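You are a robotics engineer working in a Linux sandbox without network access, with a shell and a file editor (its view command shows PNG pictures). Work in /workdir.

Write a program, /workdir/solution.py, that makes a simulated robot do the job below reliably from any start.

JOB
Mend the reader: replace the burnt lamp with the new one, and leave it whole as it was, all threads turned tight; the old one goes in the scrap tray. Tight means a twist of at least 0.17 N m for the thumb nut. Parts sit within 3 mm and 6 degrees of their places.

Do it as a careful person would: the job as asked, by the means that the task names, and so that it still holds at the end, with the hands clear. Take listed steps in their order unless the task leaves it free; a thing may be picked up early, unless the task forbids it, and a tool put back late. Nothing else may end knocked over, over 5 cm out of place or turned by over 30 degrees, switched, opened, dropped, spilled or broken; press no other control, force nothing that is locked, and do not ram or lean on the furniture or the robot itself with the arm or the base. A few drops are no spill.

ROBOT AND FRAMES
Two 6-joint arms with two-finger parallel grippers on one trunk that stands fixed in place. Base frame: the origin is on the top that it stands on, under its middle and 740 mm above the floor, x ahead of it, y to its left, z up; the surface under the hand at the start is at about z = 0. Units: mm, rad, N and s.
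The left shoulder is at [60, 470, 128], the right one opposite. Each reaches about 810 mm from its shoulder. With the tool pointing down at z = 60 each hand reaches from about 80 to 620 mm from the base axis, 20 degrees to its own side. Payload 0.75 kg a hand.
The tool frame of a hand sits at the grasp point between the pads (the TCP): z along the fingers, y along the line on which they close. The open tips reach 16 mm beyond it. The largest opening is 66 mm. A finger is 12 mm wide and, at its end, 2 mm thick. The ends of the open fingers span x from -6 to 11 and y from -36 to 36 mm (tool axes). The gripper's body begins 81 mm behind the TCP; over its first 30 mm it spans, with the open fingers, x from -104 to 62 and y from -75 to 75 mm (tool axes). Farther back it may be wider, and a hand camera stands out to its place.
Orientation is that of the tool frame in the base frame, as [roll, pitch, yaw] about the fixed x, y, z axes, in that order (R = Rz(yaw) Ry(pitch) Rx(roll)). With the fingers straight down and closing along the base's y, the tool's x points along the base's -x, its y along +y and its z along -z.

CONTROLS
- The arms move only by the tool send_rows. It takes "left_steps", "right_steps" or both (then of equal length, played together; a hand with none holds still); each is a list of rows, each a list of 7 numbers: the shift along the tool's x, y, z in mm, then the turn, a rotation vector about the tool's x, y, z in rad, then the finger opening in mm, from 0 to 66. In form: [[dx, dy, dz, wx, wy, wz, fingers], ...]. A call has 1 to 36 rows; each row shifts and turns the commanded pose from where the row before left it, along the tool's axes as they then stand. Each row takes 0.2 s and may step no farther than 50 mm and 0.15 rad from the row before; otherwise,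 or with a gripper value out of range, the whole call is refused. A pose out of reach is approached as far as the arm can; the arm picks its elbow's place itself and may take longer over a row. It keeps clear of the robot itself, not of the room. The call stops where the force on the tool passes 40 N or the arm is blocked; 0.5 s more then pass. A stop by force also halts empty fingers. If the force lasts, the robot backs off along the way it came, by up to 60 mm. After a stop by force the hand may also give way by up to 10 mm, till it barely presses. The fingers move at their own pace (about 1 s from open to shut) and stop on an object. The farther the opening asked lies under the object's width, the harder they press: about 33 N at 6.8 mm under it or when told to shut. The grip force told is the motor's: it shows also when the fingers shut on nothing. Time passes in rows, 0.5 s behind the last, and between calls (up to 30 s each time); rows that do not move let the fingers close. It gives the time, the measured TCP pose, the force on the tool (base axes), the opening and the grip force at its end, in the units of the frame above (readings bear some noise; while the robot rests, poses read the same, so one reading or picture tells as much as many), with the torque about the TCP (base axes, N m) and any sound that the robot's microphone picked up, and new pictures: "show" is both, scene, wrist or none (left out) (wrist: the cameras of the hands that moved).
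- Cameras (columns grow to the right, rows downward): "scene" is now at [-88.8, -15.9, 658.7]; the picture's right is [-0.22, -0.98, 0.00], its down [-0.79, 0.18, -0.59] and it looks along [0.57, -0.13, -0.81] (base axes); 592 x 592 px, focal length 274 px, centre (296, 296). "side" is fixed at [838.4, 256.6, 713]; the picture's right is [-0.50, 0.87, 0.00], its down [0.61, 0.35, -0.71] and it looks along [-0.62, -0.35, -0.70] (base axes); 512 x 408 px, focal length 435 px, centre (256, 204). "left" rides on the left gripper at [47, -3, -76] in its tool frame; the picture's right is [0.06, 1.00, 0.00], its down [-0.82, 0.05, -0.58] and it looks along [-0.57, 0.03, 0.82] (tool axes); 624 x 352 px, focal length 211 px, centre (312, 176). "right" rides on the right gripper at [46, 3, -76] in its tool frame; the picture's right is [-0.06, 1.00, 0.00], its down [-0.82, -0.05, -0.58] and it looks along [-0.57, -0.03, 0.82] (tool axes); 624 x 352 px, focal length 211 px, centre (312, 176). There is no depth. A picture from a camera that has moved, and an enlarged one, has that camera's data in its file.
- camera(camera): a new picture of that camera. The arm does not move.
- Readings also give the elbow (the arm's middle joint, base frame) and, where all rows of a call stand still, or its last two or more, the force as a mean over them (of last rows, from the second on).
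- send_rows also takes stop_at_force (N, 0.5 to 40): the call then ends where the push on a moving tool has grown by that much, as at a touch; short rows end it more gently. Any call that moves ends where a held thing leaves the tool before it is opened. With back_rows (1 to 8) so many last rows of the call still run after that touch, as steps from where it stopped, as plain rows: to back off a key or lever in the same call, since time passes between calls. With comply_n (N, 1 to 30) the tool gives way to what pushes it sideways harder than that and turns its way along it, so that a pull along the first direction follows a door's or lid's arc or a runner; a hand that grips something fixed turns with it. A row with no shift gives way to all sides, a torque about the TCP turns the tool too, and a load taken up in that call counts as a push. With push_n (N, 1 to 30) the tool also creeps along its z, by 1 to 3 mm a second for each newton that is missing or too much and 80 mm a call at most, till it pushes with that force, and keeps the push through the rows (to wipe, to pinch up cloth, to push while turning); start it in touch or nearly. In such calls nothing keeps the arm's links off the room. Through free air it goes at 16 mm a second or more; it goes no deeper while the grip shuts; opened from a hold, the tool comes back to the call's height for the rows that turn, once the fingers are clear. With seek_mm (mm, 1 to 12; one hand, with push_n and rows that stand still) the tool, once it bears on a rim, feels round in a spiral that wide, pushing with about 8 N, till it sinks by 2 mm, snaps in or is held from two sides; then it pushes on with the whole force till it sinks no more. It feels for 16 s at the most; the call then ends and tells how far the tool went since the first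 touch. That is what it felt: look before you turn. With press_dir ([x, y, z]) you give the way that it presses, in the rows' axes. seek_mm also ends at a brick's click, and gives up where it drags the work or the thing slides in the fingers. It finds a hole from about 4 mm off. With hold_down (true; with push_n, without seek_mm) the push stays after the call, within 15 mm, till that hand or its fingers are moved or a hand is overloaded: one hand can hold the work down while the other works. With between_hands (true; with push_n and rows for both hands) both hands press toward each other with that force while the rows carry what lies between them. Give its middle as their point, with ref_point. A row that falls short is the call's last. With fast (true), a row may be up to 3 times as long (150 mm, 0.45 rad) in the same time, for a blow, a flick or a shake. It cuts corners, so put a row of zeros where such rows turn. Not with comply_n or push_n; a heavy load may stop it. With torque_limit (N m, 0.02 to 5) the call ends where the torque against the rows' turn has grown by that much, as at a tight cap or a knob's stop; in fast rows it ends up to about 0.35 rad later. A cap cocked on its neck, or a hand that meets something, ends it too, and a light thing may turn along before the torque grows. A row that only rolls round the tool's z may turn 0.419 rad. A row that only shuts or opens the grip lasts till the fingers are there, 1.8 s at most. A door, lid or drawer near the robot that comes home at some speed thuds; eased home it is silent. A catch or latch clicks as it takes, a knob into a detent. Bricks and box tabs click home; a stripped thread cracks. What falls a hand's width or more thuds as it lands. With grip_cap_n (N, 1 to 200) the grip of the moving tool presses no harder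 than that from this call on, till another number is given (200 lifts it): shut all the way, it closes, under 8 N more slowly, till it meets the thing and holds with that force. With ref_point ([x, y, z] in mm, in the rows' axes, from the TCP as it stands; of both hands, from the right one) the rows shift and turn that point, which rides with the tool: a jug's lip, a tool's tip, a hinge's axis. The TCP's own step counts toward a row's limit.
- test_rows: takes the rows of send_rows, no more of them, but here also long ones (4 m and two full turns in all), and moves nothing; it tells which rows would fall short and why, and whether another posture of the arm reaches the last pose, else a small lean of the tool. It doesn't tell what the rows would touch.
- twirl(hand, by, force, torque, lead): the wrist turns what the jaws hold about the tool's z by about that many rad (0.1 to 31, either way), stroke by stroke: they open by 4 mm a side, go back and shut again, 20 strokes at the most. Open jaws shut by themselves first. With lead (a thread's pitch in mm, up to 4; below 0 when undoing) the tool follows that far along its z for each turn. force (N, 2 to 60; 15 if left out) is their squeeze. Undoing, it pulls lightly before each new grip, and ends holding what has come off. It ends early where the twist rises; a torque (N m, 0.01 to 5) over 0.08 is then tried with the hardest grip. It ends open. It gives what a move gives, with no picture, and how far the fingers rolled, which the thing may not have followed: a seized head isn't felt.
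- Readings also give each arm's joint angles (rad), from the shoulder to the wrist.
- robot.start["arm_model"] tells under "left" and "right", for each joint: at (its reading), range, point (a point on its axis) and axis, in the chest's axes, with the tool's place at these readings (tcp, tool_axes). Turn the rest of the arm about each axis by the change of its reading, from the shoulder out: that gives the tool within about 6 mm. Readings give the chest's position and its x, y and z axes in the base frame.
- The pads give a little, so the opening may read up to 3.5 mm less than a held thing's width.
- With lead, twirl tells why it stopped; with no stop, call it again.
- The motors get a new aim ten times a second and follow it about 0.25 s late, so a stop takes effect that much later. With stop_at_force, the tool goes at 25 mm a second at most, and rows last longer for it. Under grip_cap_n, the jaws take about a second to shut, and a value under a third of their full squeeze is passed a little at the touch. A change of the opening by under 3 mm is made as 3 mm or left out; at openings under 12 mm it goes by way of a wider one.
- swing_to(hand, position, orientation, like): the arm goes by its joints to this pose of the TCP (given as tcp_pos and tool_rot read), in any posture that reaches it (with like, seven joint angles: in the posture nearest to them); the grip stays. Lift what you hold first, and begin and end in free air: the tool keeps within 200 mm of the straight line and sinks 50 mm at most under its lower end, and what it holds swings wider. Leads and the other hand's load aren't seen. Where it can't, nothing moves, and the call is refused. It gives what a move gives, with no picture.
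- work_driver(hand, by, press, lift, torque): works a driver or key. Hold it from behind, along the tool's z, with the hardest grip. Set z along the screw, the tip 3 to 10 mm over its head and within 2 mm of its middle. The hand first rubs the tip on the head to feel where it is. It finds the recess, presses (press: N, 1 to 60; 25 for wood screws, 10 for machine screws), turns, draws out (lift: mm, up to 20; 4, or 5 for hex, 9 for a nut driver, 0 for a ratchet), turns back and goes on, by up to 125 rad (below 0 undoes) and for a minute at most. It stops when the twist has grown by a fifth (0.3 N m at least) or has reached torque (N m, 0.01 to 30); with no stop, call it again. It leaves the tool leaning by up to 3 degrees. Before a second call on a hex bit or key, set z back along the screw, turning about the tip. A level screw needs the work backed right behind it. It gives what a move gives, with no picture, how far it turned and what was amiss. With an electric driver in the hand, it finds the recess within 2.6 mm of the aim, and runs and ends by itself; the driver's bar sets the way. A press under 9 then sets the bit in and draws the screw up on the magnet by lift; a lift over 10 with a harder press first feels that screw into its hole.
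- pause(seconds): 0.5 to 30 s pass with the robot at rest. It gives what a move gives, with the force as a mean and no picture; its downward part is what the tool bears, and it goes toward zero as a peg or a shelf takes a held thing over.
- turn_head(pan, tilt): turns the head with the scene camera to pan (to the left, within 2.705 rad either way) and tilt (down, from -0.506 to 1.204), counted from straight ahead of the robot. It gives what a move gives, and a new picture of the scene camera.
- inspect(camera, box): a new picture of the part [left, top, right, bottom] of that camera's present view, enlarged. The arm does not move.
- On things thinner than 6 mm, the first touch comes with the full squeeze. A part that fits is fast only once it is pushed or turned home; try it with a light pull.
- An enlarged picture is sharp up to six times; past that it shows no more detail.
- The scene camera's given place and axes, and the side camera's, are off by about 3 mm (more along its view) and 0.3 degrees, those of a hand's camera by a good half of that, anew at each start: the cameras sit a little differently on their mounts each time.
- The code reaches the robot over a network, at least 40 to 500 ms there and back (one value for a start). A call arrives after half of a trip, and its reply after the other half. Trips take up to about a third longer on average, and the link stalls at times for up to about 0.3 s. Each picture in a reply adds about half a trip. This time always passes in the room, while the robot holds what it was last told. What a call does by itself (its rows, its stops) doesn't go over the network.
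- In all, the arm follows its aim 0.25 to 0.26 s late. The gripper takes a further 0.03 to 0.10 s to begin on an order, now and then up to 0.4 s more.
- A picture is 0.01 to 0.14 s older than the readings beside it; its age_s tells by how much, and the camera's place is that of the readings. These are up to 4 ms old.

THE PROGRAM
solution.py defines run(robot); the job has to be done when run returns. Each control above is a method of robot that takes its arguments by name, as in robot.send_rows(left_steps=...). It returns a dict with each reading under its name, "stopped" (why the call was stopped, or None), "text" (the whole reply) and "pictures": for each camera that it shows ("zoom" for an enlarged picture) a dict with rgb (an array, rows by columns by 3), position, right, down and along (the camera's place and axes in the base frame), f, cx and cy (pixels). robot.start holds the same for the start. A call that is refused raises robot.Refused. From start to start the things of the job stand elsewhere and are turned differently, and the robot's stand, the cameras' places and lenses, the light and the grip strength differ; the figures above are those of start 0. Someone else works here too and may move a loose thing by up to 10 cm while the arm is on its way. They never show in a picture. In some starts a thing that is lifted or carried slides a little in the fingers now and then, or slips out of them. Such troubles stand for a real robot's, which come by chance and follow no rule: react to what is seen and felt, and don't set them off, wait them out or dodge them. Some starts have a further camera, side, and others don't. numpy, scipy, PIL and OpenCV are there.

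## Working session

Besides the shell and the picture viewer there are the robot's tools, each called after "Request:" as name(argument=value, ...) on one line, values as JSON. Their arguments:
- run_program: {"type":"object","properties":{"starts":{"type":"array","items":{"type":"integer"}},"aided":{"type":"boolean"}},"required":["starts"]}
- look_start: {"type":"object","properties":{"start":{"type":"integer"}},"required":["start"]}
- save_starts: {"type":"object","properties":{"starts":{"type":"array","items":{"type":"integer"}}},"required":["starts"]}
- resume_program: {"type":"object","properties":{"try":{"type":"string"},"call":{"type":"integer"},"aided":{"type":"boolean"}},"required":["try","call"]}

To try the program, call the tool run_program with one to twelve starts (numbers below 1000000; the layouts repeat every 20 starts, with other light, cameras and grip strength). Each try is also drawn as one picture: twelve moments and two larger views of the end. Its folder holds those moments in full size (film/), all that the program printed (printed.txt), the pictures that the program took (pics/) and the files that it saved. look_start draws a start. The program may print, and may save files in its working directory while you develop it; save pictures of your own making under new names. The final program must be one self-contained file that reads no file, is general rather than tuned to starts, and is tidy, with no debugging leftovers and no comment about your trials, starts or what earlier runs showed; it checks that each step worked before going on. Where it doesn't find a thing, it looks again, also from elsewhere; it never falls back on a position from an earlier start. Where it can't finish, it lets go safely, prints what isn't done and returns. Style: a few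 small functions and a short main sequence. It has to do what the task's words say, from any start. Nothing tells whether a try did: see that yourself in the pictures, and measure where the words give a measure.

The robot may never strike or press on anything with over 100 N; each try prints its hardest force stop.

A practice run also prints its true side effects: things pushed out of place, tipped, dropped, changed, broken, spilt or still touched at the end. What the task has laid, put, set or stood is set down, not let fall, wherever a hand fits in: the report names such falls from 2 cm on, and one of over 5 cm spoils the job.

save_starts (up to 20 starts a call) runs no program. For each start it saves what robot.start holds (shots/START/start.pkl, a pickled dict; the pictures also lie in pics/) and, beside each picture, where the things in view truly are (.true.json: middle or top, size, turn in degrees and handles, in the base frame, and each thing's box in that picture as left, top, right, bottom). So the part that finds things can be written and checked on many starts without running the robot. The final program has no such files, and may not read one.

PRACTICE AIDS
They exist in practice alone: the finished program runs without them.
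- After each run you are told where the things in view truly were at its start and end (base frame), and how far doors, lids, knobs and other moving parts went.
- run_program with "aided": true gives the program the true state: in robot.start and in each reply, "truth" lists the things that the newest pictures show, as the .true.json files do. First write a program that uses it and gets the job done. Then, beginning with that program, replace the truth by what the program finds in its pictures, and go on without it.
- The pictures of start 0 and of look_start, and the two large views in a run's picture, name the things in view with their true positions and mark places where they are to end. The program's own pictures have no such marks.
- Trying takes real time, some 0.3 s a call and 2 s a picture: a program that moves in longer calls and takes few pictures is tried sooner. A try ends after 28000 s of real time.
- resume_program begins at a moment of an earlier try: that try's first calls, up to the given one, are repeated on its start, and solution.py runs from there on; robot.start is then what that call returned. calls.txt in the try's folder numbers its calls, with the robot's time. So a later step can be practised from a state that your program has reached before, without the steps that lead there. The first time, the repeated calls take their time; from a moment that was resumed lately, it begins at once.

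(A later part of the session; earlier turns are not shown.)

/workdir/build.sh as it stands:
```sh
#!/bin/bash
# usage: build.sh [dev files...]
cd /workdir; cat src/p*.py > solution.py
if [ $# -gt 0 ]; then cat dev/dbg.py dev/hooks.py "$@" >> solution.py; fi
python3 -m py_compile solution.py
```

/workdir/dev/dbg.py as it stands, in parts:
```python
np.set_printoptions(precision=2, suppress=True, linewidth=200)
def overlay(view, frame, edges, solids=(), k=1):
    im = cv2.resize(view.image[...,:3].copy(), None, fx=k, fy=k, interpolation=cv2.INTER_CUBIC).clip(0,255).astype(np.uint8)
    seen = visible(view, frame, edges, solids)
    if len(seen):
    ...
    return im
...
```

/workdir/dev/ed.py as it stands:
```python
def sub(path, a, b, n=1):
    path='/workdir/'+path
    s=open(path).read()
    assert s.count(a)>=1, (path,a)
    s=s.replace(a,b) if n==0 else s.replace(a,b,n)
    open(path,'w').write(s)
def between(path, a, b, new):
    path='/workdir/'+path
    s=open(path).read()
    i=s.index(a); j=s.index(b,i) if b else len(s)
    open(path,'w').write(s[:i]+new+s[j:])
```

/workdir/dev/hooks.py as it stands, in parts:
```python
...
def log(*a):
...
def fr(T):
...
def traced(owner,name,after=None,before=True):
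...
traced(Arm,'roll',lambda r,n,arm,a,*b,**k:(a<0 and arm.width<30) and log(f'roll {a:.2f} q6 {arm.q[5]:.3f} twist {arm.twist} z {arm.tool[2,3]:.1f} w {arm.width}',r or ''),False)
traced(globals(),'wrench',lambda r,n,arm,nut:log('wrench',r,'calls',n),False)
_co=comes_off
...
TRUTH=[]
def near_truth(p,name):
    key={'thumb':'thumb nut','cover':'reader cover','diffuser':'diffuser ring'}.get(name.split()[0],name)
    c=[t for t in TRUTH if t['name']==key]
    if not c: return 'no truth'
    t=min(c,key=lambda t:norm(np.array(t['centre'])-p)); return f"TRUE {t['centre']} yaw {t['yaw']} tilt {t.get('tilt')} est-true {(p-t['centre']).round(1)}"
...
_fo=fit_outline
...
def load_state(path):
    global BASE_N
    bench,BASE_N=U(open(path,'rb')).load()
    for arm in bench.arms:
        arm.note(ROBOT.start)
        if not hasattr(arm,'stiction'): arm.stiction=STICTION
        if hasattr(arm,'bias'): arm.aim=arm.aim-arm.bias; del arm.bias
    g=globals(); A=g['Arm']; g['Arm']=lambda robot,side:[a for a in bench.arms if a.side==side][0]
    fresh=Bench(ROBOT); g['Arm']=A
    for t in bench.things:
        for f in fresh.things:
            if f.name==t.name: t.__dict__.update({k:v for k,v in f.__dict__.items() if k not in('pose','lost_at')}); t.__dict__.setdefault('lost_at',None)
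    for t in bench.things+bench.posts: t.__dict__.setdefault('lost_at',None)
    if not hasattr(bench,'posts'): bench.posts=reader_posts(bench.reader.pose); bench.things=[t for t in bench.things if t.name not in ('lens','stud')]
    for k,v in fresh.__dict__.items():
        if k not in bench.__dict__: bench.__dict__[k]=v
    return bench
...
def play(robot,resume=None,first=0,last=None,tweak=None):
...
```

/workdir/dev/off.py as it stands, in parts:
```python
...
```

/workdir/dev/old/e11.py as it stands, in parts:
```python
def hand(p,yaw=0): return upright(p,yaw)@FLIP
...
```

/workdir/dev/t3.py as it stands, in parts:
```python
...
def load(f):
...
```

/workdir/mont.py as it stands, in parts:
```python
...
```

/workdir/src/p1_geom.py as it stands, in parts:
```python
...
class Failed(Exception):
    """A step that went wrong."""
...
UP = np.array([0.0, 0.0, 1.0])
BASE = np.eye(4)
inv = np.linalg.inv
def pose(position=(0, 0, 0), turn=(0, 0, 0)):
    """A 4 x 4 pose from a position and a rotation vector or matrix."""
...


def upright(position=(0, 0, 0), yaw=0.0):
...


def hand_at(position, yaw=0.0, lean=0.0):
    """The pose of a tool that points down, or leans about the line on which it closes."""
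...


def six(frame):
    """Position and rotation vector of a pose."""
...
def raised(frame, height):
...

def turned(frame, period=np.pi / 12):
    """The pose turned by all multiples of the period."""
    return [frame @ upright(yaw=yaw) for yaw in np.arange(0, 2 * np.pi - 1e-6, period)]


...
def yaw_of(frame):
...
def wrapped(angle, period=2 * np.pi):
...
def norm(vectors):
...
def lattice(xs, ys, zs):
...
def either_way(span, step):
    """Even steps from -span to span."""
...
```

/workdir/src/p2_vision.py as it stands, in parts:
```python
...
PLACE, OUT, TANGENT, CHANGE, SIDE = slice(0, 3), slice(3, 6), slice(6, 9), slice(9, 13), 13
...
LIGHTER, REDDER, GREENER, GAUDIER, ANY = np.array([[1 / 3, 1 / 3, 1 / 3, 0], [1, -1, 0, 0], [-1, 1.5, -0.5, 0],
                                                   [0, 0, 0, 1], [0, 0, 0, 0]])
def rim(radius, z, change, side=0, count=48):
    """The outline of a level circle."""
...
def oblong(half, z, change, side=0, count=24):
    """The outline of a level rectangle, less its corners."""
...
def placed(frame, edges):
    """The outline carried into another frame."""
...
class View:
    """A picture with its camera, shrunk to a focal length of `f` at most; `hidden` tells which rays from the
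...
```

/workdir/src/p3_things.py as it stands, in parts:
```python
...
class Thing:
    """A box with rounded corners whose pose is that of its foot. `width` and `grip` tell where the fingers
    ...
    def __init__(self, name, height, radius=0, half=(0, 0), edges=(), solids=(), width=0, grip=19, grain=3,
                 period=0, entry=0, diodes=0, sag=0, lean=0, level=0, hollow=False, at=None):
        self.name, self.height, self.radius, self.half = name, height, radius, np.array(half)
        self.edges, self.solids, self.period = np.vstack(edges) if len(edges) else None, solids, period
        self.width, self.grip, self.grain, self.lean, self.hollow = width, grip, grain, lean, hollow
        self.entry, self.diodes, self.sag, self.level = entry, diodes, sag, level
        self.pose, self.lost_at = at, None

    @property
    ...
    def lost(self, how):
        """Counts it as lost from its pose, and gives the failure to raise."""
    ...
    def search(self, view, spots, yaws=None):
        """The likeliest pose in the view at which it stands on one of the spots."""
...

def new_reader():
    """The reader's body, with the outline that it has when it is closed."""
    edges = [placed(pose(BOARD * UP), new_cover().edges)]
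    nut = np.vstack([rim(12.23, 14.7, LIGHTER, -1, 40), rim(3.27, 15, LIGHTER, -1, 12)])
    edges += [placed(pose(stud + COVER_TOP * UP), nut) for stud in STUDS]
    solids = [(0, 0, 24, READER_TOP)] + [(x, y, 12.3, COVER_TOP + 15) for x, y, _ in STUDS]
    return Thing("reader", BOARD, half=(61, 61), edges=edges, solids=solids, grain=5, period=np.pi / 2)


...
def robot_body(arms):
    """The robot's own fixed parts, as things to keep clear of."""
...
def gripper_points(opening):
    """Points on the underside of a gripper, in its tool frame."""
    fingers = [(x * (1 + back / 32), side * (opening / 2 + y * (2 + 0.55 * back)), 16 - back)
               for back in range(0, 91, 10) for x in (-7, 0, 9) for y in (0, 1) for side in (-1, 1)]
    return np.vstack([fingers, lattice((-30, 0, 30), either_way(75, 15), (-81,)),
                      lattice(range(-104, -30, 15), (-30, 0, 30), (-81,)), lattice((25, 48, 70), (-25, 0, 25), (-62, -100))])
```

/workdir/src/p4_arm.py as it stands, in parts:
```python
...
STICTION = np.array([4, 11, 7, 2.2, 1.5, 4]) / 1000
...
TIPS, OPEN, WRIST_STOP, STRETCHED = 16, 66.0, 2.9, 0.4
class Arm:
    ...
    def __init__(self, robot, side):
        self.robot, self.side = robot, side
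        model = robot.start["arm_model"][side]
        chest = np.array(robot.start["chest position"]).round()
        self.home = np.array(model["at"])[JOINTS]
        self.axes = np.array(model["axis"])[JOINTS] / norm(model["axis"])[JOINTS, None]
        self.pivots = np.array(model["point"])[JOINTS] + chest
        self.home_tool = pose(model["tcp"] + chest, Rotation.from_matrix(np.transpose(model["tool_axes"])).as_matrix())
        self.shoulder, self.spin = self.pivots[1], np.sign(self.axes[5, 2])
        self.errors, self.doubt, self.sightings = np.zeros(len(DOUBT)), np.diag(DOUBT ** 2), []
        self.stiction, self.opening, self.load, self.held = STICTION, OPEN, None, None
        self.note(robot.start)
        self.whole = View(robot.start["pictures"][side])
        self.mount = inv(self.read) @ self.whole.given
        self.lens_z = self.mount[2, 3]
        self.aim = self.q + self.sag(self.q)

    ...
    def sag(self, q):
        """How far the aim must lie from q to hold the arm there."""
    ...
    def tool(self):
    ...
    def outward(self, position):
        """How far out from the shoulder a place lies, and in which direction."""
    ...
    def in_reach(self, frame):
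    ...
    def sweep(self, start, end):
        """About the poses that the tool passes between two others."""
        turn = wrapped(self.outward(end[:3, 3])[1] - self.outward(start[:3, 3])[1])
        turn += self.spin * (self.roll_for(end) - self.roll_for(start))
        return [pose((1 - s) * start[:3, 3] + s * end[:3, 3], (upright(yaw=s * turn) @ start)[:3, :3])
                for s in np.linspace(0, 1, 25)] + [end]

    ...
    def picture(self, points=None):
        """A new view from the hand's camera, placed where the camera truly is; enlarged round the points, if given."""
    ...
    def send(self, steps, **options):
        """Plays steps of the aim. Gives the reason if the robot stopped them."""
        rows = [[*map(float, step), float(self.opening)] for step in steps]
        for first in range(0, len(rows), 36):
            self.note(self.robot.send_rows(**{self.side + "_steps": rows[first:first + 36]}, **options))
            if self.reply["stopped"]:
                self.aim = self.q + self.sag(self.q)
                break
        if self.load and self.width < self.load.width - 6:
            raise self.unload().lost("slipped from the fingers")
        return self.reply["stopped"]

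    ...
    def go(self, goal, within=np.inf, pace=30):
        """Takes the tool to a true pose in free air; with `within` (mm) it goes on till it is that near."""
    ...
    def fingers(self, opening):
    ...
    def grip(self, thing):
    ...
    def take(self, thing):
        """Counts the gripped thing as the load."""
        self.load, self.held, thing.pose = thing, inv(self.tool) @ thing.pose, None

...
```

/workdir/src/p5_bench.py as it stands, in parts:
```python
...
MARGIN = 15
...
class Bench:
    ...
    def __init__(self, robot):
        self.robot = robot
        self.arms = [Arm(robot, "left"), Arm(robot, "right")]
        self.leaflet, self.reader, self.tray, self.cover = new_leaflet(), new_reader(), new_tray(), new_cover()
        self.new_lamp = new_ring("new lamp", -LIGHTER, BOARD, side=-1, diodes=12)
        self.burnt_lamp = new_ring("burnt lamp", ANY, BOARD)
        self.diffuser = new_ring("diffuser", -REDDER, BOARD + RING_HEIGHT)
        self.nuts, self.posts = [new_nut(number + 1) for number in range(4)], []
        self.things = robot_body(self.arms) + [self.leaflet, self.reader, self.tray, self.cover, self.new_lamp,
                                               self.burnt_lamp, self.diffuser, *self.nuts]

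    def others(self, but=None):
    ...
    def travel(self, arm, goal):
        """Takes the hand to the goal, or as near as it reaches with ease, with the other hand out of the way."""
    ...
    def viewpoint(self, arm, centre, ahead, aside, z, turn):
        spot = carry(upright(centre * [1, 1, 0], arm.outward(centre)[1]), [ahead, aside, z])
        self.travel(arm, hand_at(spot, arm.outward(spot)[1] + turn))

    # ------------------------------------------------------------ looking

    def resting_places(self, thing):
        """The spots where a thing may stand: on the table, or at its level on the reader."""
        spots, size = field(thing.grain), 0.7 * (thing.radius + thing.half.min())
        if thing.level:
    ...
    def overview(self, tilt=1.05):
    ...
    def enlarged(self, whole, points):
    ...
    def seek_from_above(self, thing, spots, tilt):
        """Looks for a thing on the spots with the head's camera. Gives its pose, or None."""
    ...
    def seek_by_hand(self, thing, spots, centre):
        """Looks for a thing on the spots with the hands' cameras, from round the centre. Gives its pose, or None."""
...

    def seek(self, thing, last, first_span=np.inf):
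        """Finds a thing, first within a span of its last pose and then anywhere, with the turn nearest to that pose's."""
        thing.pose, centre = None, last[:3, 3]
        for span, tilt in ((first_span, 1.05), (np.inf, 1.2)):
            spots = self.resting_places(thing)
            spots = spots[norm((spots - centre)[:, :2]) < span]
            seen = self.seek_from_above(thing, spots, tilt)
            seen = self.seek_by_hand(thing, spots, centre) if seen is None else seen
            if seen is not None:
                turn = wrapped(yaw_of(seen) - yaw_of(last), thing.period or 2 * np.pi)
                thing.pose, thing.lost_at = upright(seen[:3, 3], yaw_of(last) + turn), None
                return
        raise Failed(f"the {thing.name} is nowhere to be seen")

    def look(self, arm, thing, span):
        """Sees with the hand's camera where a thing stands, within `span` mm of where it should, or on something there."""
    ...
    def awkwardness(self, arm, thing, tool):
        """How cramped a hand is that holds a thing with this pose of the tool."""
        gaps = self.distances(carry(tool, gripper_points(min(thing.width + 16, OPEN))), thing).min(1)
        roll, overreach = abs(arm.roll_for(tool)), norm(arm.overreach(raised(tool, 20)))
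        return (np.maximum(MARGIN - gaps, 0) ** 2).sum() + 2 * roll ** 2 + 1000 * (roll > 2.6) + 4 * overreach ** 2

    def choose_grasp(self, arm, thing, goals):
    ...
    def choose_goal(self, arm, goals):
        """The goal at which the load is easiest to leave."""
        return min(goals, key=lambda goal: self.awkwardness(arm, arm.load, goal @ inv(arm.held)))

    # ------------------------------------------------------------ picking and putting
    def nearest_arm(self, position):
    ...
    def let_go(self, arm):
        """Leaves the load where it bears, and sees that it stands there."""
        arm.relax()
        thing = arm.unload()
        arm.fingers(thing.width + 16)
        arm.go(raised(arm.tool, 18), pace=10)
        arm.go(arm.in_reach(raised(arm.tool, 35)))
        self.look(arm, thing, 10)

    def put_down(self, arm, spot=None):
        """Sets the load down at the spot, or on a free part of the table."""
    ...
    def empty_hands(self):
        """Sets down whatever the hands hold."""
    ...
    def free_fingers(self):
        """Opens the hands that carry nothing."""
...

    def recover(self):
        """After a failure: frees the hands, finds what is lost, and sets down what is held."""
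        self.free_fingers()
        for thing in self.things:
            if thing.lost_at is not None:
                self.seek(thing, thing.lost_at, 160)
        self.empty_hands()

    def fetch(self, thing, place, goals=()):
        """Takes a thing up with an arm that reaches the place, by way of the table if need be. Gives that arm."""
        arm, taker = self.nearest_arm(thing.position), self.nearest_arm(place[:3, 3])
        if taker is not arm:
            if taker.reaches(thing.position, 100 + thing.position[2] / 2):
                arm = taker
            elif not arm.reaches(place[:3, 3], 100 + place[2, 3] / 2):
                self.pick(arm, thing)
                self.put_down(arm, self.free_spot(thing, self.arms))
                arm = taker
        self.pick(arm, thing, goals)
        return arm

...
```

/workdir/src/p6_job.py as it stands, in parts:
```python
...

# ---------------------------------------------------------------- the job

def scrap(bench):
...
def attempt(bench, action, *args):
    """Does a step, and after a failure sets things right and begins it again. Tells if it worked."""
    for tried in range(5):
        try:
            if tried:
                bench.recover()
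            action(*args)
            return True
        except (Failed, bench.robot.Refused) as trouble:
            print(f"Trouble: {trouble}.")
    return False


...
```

View /tmp/m.png

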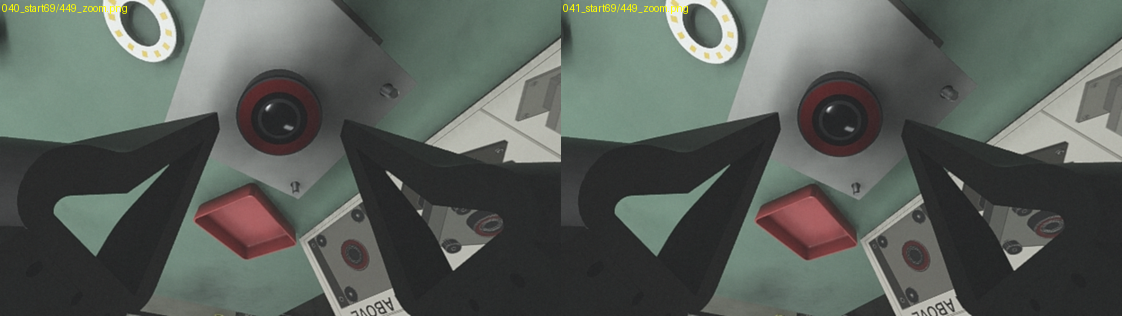

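```bash
cd /workdir && python3 - <<'EOF'
import glob
from PIL import Image
W=Image.new('RGB',(1100,450))
for k,r in enumerate(('040','041')):
    f=sorted(glob.glob(f'runs/{r}_start69/pics/*scene.png'))[0]
    W.paste(Image.open(f).convert('RGB').crop((90,170,365,395)).resize((550,450),Image.LANCZOS),(550*k,0))
W.save('/tmp/m.png')
EOF
```

```text
(no output)
```

View /tmp/m.png

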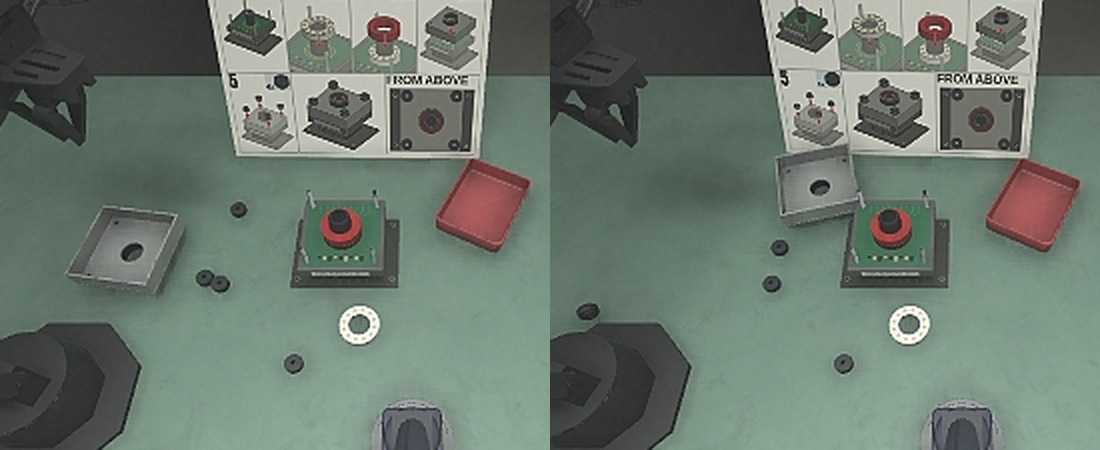

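```bash
cd /workdir && python3 - <<'EOF'
import pickle
s=pickle.load(open('shots/9/start.pkl','rb')); m=s['arm_model']['left']
for k in m: print(k,m[k])
EOF
python3 mont.py /tmp/m.png 2 0.9 $(ls runs/040_start69/pics/*_left.png | sort -V | sed -n 1,4p)
```

```text
at [0.86708, 0.06842, 0.0, 1.39731, 0.0014, 1.69733, 0.86289]
range [[-3.05433, 3.05433], [-1.81514, 1.22173], [0.0, 0.0], [0.03491, 3.10669], [-3.05433, 3.05433], [-1.8326, 2.19911], [-3.05433, 3.05433]]
point [[60.0, 470.0, -48.0], [60.0, 470.0, 0.0], [60.0, 470.0, 0.0], [111.7, 409.1, 295.3], [240.4, 257.4, 316.2], [304.8, 181.6, 326.7], [303.2, 183.2, 222.0]]
axis [[0.0, 0.0, -1.0], [0.7624, 0.6471, 0.0], [0.0, 0.0, 0.0], [0.7624, 0.6471, 0.0], [-0.6435, 0.7582, -0.1049], [0.7625, 0.647, -0.0014], [0.0149, -0.0154, 0.9998]]
slides [False, False, False, False, False, False, False]
tcp [301.9, 184.7, 127.0]
tool_axes [[-0.9999, 0.0034, 0.0142], [0.0036, 0.9999, 0.0153], [-0.0141, 0.0154, -0.9998]]
```

View /tmp/m.png

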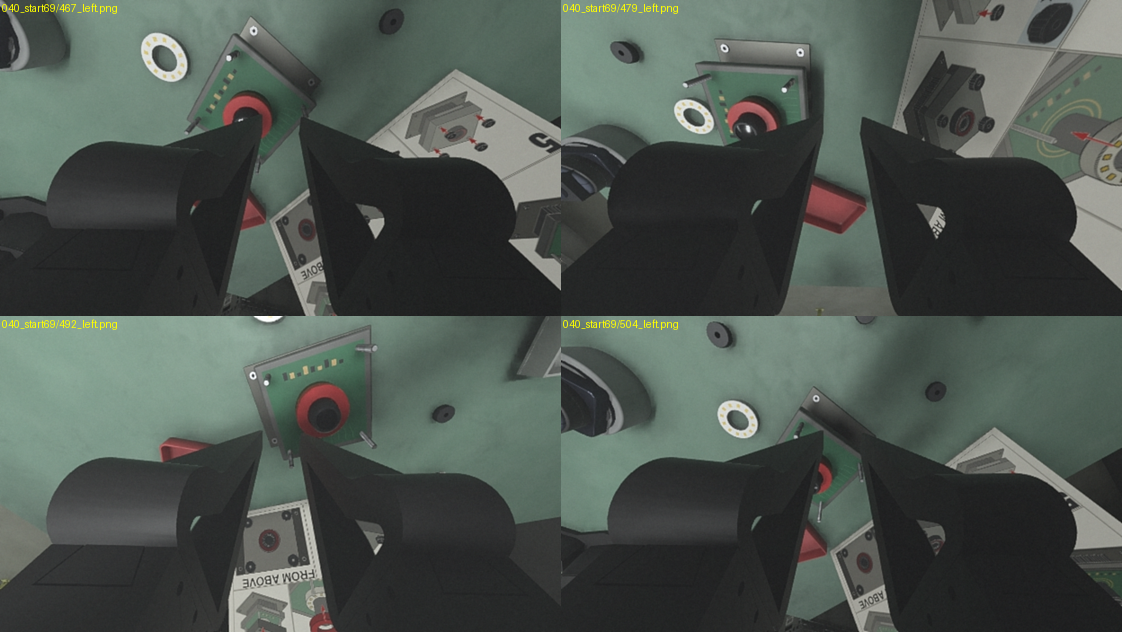

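```bash
cd /workdir && grep -n "dropped\|recover" runs/04[01]_start69/log.txt; sed -n '400,410p' runs/040_start69/calls.txt | tr '\n' ';'; cat > dev/peek.py <<'EOF'
def run(robot):
    def tweak(b):
        b.cover.pose=None; arm=b.arms[0]
        for a in b.arms: a.aim=a.q+a.sag(a.q)
        arm.fingers(66); c=np.array([268,420,0.])
        b.overview(); V=[b.enlarged(b.overview(),c+lattice((-90,90),(-90,90),(0,46)))]
        for place in ((0,0,210,0),(40,0,170,0.8),(0,0,250,-1)):
            b.viewpoint(arm,c,*place); v=arm.picture(c+lattice((-90,90),(-90,90),(0,46))); v.hidden=None; V.append(v)
        pickle.dump([v.__dict__ for v in V],open('views.pkl','wb')); log([t for t in TRUTH if 'cover' in t['name']])
    play(robot,'/workdir/runs/038_start69/state_5.pkl',5,5,tweak)
EOF
./build.sh dev/peek.py
```

```text
runs/040_start69/log.txt:13:[404] dropped the cover slipped from the fingers
runs/040_start69/log.txt:14:[404] > recover _ 
runs/040_start69/log.txt:103:[510]  !! recover Failed('the cover is nowhere to be seen')
runs/041_start69/log.txt:13:[404] dropped the cover slipped from the fingers
runs/041_start69/log.txt:14:[404] > recover _ 
runs/041_start69/log.txt:104:[511]  !! recover Failed('the cover is nowhere to be seen')
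400 762.4 s send_rows;401 765.8 s send_rows;402 767.7 s send_rows;403 768.9 s send_rows;404 770.7 s send_rows;405 772.2 s send_rows;406 773.4 s send_rows;407 775.0 s send_rows;408 776.0 s send_rows;409 778.1 s send_rows;410 781.1 s send_rows;
```

Request:
resume_program(try="040_start69", call=404, aided=true)

```text
start 69: the program ran to its end; ended at 797 s after 16 calls; force stops 0; side effects: none; picture: runs/042_start69/film.png
truly, at the start (base frame, mm): new lamp middle [159.0, 74.0, 6.0], turned 49.0 degrees; reader cover middle [280.0, 100.0, 81.0], turned -90.0 degrees; thumb nut middle [233.0, 147.0, 95.0], turned -90.0 degrees; thumb nut middle [327.0, 147.0, 95.0], turned -90.0 degrees; thumb nut middle [233.0, 53.0, 95.0], turned -90.0 degrees; thumb nut middle [327.0, 53.0, 95.0], turned -90.0 degrees; scrap top [362.0, -115.0, 4.0], turned -27.0 degrees; scrap tray middle [362.0, -115.0, 15.0], turned -27.0 degrees; leaflet middle [565.0, 93.0, 133.0], turned -91.0 degrees
truly, at the end (base frame, mm): new lamp middle [159.0, 74.0, 6.0], turned 49.0 degrees; diffuser ring middle [280.0, 100.0, 76.0], turned -90.0 degrees; reader cover middle [271.0, 420.0, 23.0], turned 82.0 degrees; thumb nut middle [233.0, 306.0, 8.0], turned 142.0 degrees; thumb nut middle [222.0, 282.0, 8.0], turned 98.0 degrees; thumb nut middle [355.0, 278.0, 8.0], turned 97.0 degrees; thumb nut middle [103.0, 159.0, 8.0], turned 34.0 degrees; burnt lamp middle [280.0, 100.0, 64.0], turned -90.0 degrees; scrap top [362.0, -115.0, 4.0], turned -27.0 degrees; scrap tray middle [362.0, -115.0, 15.0], turned -27.0 degrees
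```

```bash
cd /workdir && tail -1 runs/042_start69/log.txt | cut -c1-400; python3 mont.py /tmp/m.png 2 1 $(ls runs/042_start69/pics/*zoom.png | sort -V | tail -4)
```

```text
[408] [{'name': 'reader cover', 'centre': [271.0, 420.0, 23.0], 'size': [120.0, 120.0, 46.0], 'yaw': 82.0, 'tilt': 180, 'foot_top_z': [0.0, 46.0]}]
```

View /tmp/m.png

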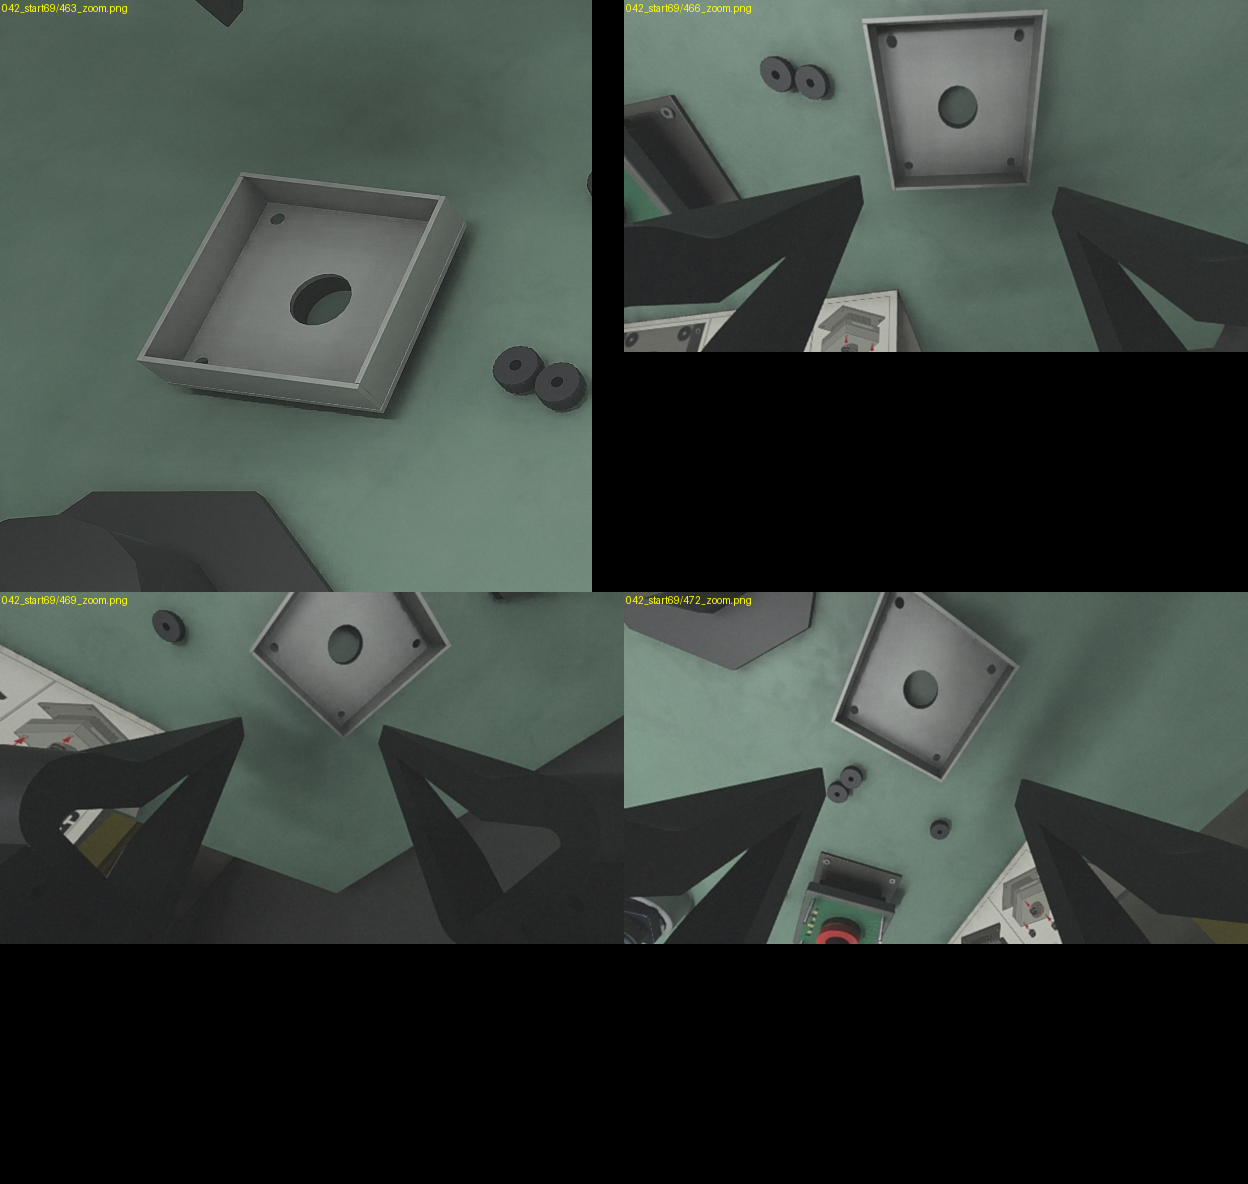

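```bash
cd /workdir && rm -rf src_038 && cp -r src src_038 && python3 - <<'EOF'
import sys; sys.path.insert(0,'dev')
from ed import sub, between
sub('src/p1_geom.py','''def turned(frame''','''def backed(tool, distance):
    """A tool's pose drawn back along its fingers."""
    return tool @ pose(-distance * UP)


def turned(frame''')
sub('src/p3_things.py','''period=0, entry=0, diodes=0, sag=0, lean=0, level=0, hollow=False, at=None):''','''period=0, entry=0, diodes=0, sag=0, lean=0, level=0, hollow=False, slants=(), at=None):''')
sub('src/p3_things.py','''        self.pose, self.lost_at = at, None
''','''        self.slants = [grasp for slant in slants for grasp in turned(slant, np.pi)]
        self.pose, self.lost_at, self.forms = at, None, [self]
''')
sub('src/p3_things.py','''def new_reader():''','''def new_upturned_cover():
    """The cover as it lies on its back; a slanting hand takes it by a wall."""
    edges = [oblong((60, 60), 46, ANY), oblong((57, 57), 46, LIGHTER, count=12), rim(16.33, 19, LIGHTER)]
    slants = [turn @ hand_at((28 * way, 58.5, 42), lean=way * np.pi / 4) for turn in turned(BASE, np.pi / 2) for way in (-1, 1)]
    return Thing("upturned cover", 46, half=(60, 60), edges=edges, width=3, grain=5, period=np.pi / 2, sag=0.012, slants=slants)


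def new_standing_cover():
    """The cover as it stands on a wall with its collar towards x; a slanting hand takes it by the collar."""
    edges = [placed(pose((-8, 0, 0)), oblong((15, 60), 120, ANY))]
    return Thing("standing cover", 120, half=(23, 60), edges=edges, width=48, period=2 * np.pi, sag=0.012,
                 slants=[hand_at((26.3, 0, 65.3), lean=np.pi / 4)])


def new_reader():''')
sub('src/p3_things.py','''    """Points on the underside of a gripper, in its tool frame."""''','''    """Points on the underside of a gripper and round its wrist, in its tool frame."""''')
sub('src/p3_things.py','''lattice((25, 48, 70), (-25, 0, 25), (-62, -100))])''','''lattice((25, 48, 70), (-25, 0, 25), (-62, -100)),
                      rim(50, -200, ANY, count=8)[:, PLACE]])''')
sub('src/p4_arm.py','''        return [pose((1 - s) * start[:3, 3] + s * end[:3, 3], (upright(yaw=s * turn) @ start)[:3, :3])
                for s in np.linspace(0, 1, 25)] + [end]''','''        lean = six(inv(upright(yaw=turn) @ start) @ end)[3:]
        return [pose((1 - s) * start[:3, 3] + s * end[:3, 3], (upright(yaw=s * turn) @ start @ pose(turn=s * lean))[:3, :3])
                for s in np.linspace(0, 1, 25)]''')
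sub('src/p4_arm.py','''        if self.load and self.width < self.load.width - 6:''','''        if self.load and self.width < self.load_width - 6:''')
sub('src/p4_arm.py','''        self.stiction, self.opening, self.load, self.held = STICTION, OPEN, None, None
''','''        self.stiction, self.opening = STICTION, OPEN
        self.load, self.held, self.load_width = None, None, 0
''')
sub('src/p4_arm.py','''        self.load, self.held, thing.pose = thing, inv(self.tool) @ thing.pose, None''','''        self.load, self.held, self.load_width, thing.pose = thing, inv(self.tool) @ thing.pose, thing.width, None''')
sub('src/p5_bench.py','''        self.things = robot_body(self.arms) + [self.leaflet, self.reader, self.tray, self.cover, self.new_lamp,
                                               self.burnt_lamp, self.diffuser, *self.nuts]
''','''        self.covers = [new_upturned_cover(), new_standing_cover(), self.cover]
        for form in self.covers:
            form.forms = [self.cover, self.covers[0]]
        self.things = robot_body(self.arms) + [self.leaflet, self.reader, self.tray, *self.covers, self.new_lamp,
                                               self.burnt_lamp, self.diffuser, *self.nuts]
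''')
sub('src/p5_bench.py','''        self.travel(arm, hand_at(spot, arm.outward(spot)[1] + turn))
''','''        self.travel(arm, hand_at(spot, arm.outward(spot)[1] + turn))
        if not arm.load and arm.opening < OPEN:
            arm.fingers(OPEN)

    def hover(self, arm, thing):
        self.viewpoint(arm, thing.position, -20, 0, thing.height + 130, 0)
''')
between('src/p5_bench.py','''    def seek(self''','''        raise Failed(f"the {thing.name} is nowhere''','''    def seek(self, thing, last, first_span=np.inf):
        """Finds a thing in one of its forms, first within a span of its last pose and then anywhere, with the turn
        nearest to that pose's."""
        thing.pose, centre = None, last[:3, 3]
        for (span, tilt), form in itertools.product(((first_span, 1.05), (np.inf, 1.2)), thing.forms):
            spots = self.resting_places(form)
            spots = spots[norm((spots - centre)[:, :2]) < span]
            seen = self.seek_from_above(form, spots, tilt)
            seen = self.seek_by_hand(form, spots, centre) if seen is None else seen
            if seen is not None:
                turn = wrapped(yaw_of(seen) - yaw_of(last), form.period or 2 * np.pi)
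                form.pose, thing.lost_at = upright(seen[:3, 3], yaw_of(last) + turn), None
                return
''')
sub('src/p5_bench.py','''        return (np.maximum(MARGIN - gaps, 0) ** 2).sum() + 2 * roll ** 2 + 1000 * (roll > 2.6) + 4 * overreach ** 2
''','''        inward = max(arm.outward(backed(tool, 200)[:3, 3])[0] - arm.outward(tool[:3, 3])[0] - 60, 0)
        return (np.maximum(MARGIN - gaps, 0) ** 2).sum() + 2 * roll ** 2 + 1000 * (roll > 2.6) + 4 * overreach ** 2 + inward ** 2
''')
sub('src/p5_bench.py','''        """The goal at which the load is easiest to leave."""
        return min(goals, key=lambda goal: self.awkwardness(arm, arm.load, goal @ inv(arm.held)))
''','''        """The goal at which the load is easiest to leave, and to take again if that needs a slanting hand."""
        def effort(goal):
            again = min((self.awkwardness(arm, arm.load, goal @ slant) for slant in arm.load.slants), default=0)
            return self.awkwardness(arm, arm.load, goal @ inv(arm.held)) + again

        return min(goals, key=effort)
''')
sub('src/p5_bench.py','''        arm.fingers(thing.width + 16)
        arm.go(raised(arm.tool, 18), pace=10)
        arm.go(arm.in_reach(raised(arm.tool, 35)))
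''','''        arm.fingers(arm.load_width + 16)
        arm.go(backed(arm.tool, 18), pace=10)
        arm.go(arm.in_reach(backed(arm.tool, 35)))
        if arm.tool[2, 2] > -0.9:
            self.hover(arm, thing)
''')
between('src/p5_bench.py','''    def recover(self):''','''    def fetch(self''','')
sub('src/p6_job.py','''# ---------------------------------------------------------------- the job
''','''# ---------------------------------------------------------------- setting things right

def tip_over(bench, thing, then):
    """Takes the fallen cover with a slanting hand and sets it down in its next form, a quarter turn on."""
    arm = bench.nearest_arm(thing.position)
    bench.hover(arm, thing)
    bench.look(arm, thing, 25)
    grasp = min((thing.pose @ slant for slant in thing.slants), key=lambda tool: bench.awkwardness(arm, thing, tool))
    arm.fingers(thing.width + 18)
    bench.travel(arm, backed(grasp, 70))
    arm.go(backed(grasp, 30), 1.5)
    arm.go(grasp, 1, pace=10)
    arm.grip(thing)
    arm.take(thing)
    arm.go(raised(arm.tool, 120), pace=10)
    tipped = pose((-thing.half[0], 0, thing.height / 2), (0, np.pi / 2, 0))
    arm.load, arm.held = then, min((turn @ tipped for turn in turned(arm.held, thing.period)), key=lambda held: held[2, 2])
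    bench.put_down(arm)


def recover(bench):
    """After a failure: frees the hands, finds what is lost, sets down what is held and rights a fallen cover."""
    bench.free_fingers()
    for thing in bench.things:
        if thing.lost_at is not None:
            bench.seek(thing, thing.lost_at, 160)
    bench.empty_hands()
    for form, then in zip(bench.covers, bench.covers[1:]):
        if form.pose is not None:
            tip_over(bench, form, then)


# ---------------------------------------------------------------- the job
''')
sub('src/p6_job.py','bench.recover()','recover(bench)')
sub('dev/hooks.py','''        if not hasattr(arm,'stiction')''','''        arm.__dict__.setdefault('load_width',0)
        if not hasattr(arm,'stiction')''')
sub('dev/hooks.py','''            if f.name==t.name: t.__dict__.update({k:v for k,v in f.__dict__.items() if k not in('pose','lost_at')}); t.__dict__.setdefault('lost_at',None)
''','''            if f.name==t.name: t.__dict__.update({k:v for k,v in f.__dict__.items() if k not in('pose','lost_at','forms')}); t.__dict__.setdefault('lost_at',None); t.__dict__.setdefault('forms',[t])
    if not hasattr(bench,'covers'):
        bench.covers=fresh.covers[:2]+[bench.cover]; bench.things+=bench.covers[:2]
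        for f in bench.covers: f.forms=[bench.cover,bench.covers[0]]
''')
sub('dev/hooks.py',"traced(globals(),'wrench'","traced(globals(),'tip_over'); traced(globals(),'recover')\ntraced(globals(),'wrench'")
sub('dev/hooks.py',"key={'thumb'","key={'upturned':'reader cover','standing':'reader cover','thumb'")
EOF
cat > dev/flip.py <<'EOF'
def run(robot):
    def tweak(b):
        b.cover.pose=raised(b.cover.pose,60)@pose((0,60,0)); b.cover.lost('dropped')
        for a in b.arms: a.aim=a.q+a.sag(a.q)
        b.arms[0].opening=0
        recover(b)
    try: play(robot,'/workdir/runs/038_start69/state_5.pkl',5,5,tweak)
    except Failed as e: print('FAILED',e)
EOF
./build.sh dev/flip.py; cat > dev/t9.py <<'EOF'
from off import *
import off
U_=new_upturned_cover(); ims=[]
for d in pickle.load(open('runs/042_start69/views.pkl','rb')):
    v=View.__new__(View); v.__dict__.update(d)
    g=U_.search(v,np.array([268,420,0])+lattice(either_way(100,5),either_way(100,5),[0]))
    r=off._fo(v,g,U_.edges,(),np.diag([5,5,4,.02,.02,.1])**2); print(fr(g),'|',fr(r[0]),r[2])
EOF
PYTHONPATH=dev:$PYTHONPATH python3 dev/t9.py
```

```text
[268.  423.3   0. ] yaw 82.2 tilt [0. 0.] | [267.3 421.5   1.7] yaw 82.0 tilt [-0.2 -0.2] 0.8958333333333334
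[266.3 420.    0. ] yaw 82.2 tilt [0. 0.] | [266.9 420.8  -0.7] yaw 82.0 tilt [-0.1 -0.3] 1.0
[266.3 420.    0. ] yaw 81.0 tilt [0. 0.] | [267.3 420.9  -0.5] yaw 82.0 tilt [-0.1 -0.3] 0.9932885906040269
[266.3 420.    0. ] yaw 82.2 tilt [0. 0.] | [267.4 420.3  -8.5] yaw 82.1 tilt [1.1 1.1] 0.6208791208791209
```

```bash
cd /workdir && cat > dev/t9.py <<'EOF'
from off import *
import off
U_=new_upturned_cover()
for E in ([oblong((60,60),46,GAUDIER,-1),oblong((57,57),46,LIGHTER,count=12),rim(16.33,19,LIGHTER)],[oblong((60,60),46,GAUDIER-0.5*LIGHTER,-1),oblong((57,57),46,LIGHTER,count=24),rim(16.33,19,LIGHTER)]):
  U_.edges=np.vstack(E)
  for d in pickle.load(open('runs/042_start69/views.pkl','rb')):
    v=View.__new__(View); v.__dict__.update(d)
    g=U_.search(v,np.array([268,420,0])+lattice(either_way(100,5),either_way(100,5),[0]))
    r=off._fo(v,g,U_.edges,(),np.diag([5,5,4,.02,.02,.1])**2); print(fr(g),'|',fr(r[0]),r[2])
EOF
PYTHONPATH=dev:$PYTHONPATH python3 dev/t9.py
```

```text
[268.  423.3   0. ] yaw 82.2 tilt [0. 0.] | [267.7 421.9   1.3] yaw 82.0 tilt [-0.3 -0.3] 0.9236111111111112
[266.3 420.    0. ] yaw 82.2 tilt [0. 0.] | [266.8 420.8  -0.1] yaw 82.0 tilt [-0.2 -0.3] 0.9947916666666666
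[266.3 420.    0. ] yaw 82.2 tilt [0. 0.] | [267.3 420.9  -0. ] yaw 82.1 tilt [-0.3 -0.4] 1.0
[266.3 420.    0. ] yaw 82.2 tilt [0. 0.] | [266.5 421.    0.1] yaw 82.1 tilt [-0.1  0. ] 0.9226519337016574
[268.  423.3   0. ] yaw 82.2 tilt [0. 0.] | [266.8 420.9   2.5] yaw 82.0 tilt [-0.2 -0.1] 0.8645833333333334
[266.3 420.    0. ] yaw 82.2 tilt [0. 0.] | [266.8 420.8  -0.5] yaw 82.0 tilt [-0.2 -0.3] 1.0
[266.3 420.    0. ] yaw 82.2 tilt [0. 0.] | [267.2 420.9  -0.4] yaw 82.1 tilt [-0.1 -0.4] 1.0
[266.3 420.    0. ] yaw 82.2 tilt [0. 0.] | [266.5 420.9  -0.5] yaw 82.1 tilt [-0.  -0.1] 0.995575221238938
```

```bash
cd /workdir && python3 - <<'EOF'
import sys; sys.path.insert(0,'dev')
from ed import sub, between
sub('src/p3_things.py','edges = [oblong((60, 60), 46, ANY), oblong((57, 57), 46, LIGHTER, count=12), rim(16.33, 19, LIGHTER)]','edges = [oblong((60, 60), 46, GAUDIER - LIGHTER / 2, -1), oblong((57, 57), 46, LIGHTER), rim(16.33, 19, LIGHTER)]')
EOF
./build.sh dev/flip.py
```

```text
(no output)
```

Request:
resume_program(try="040_start69", call=404, aided=true)

```text
start 69: the program ran to its end; ended at 1267 s after 224 calls; force stops 0; side effects: none; picture: runs/043_start69/film.png
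truly, at the start (base frame, mm): new lamp middle [159.0, 74.0, 6.0], turned 49.0 degrees; reader cover middle [280.0, 100.0, 81.0], turned -90.0 degrees; thumb nut middle [233.0, 147.0, 95.0], turned -90.0 degrees; thumb nut middle [327.0, 147.0, 95.0], turned -90.0 degrees; thumb nut middle [233.0, 53.0, 95.0], turned -90.0 degrees; thumb nut middle [327.0, 53.0, 95.0], turned -90.0 degrees; scrap top [362.0, -115.0, 4.0], turned -27.0 degrees; scrap tray middle [362.0, -115.0, 15.0], turned -27.0 degrees; leaflet middle [565.0, 93.0, 133.0], turned -91.0 degrees
truly, at the end (base frame, mm): new lamp middle [159.0, 74.0, 6.0], turned 49.0 degrees; diffuser ring middle [280.0, 100.0, 76.0], turned -90.0 degrees; reader cover middle [316.0, 411.0, 23.0], turned -165.0 degrees; thumb nut middle [233.0, 306.0, 8.0], turned 142.0 degrees; thumb nut middle [222.0, 282.0, 8.0], turned 98.0 degrees; thumb nut middle [355.0, 278.0, 8.0], turned 97.0 degrees; thumb nut middle [103.0, 159.0, 8.0], turned 34.0 degrees; burnt lamp middle [280.0, 100.0, 64.0], turned -90.0 degrees; scrap top [362.0, -115.0, 4.0], turned -27.0 degrees; scrap tray middle [362.0, -115.0, 15.0], turned -27.0 degrees; leaflet middle [565.0, 93.0, 133.0], turned -91.0 degrees
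```

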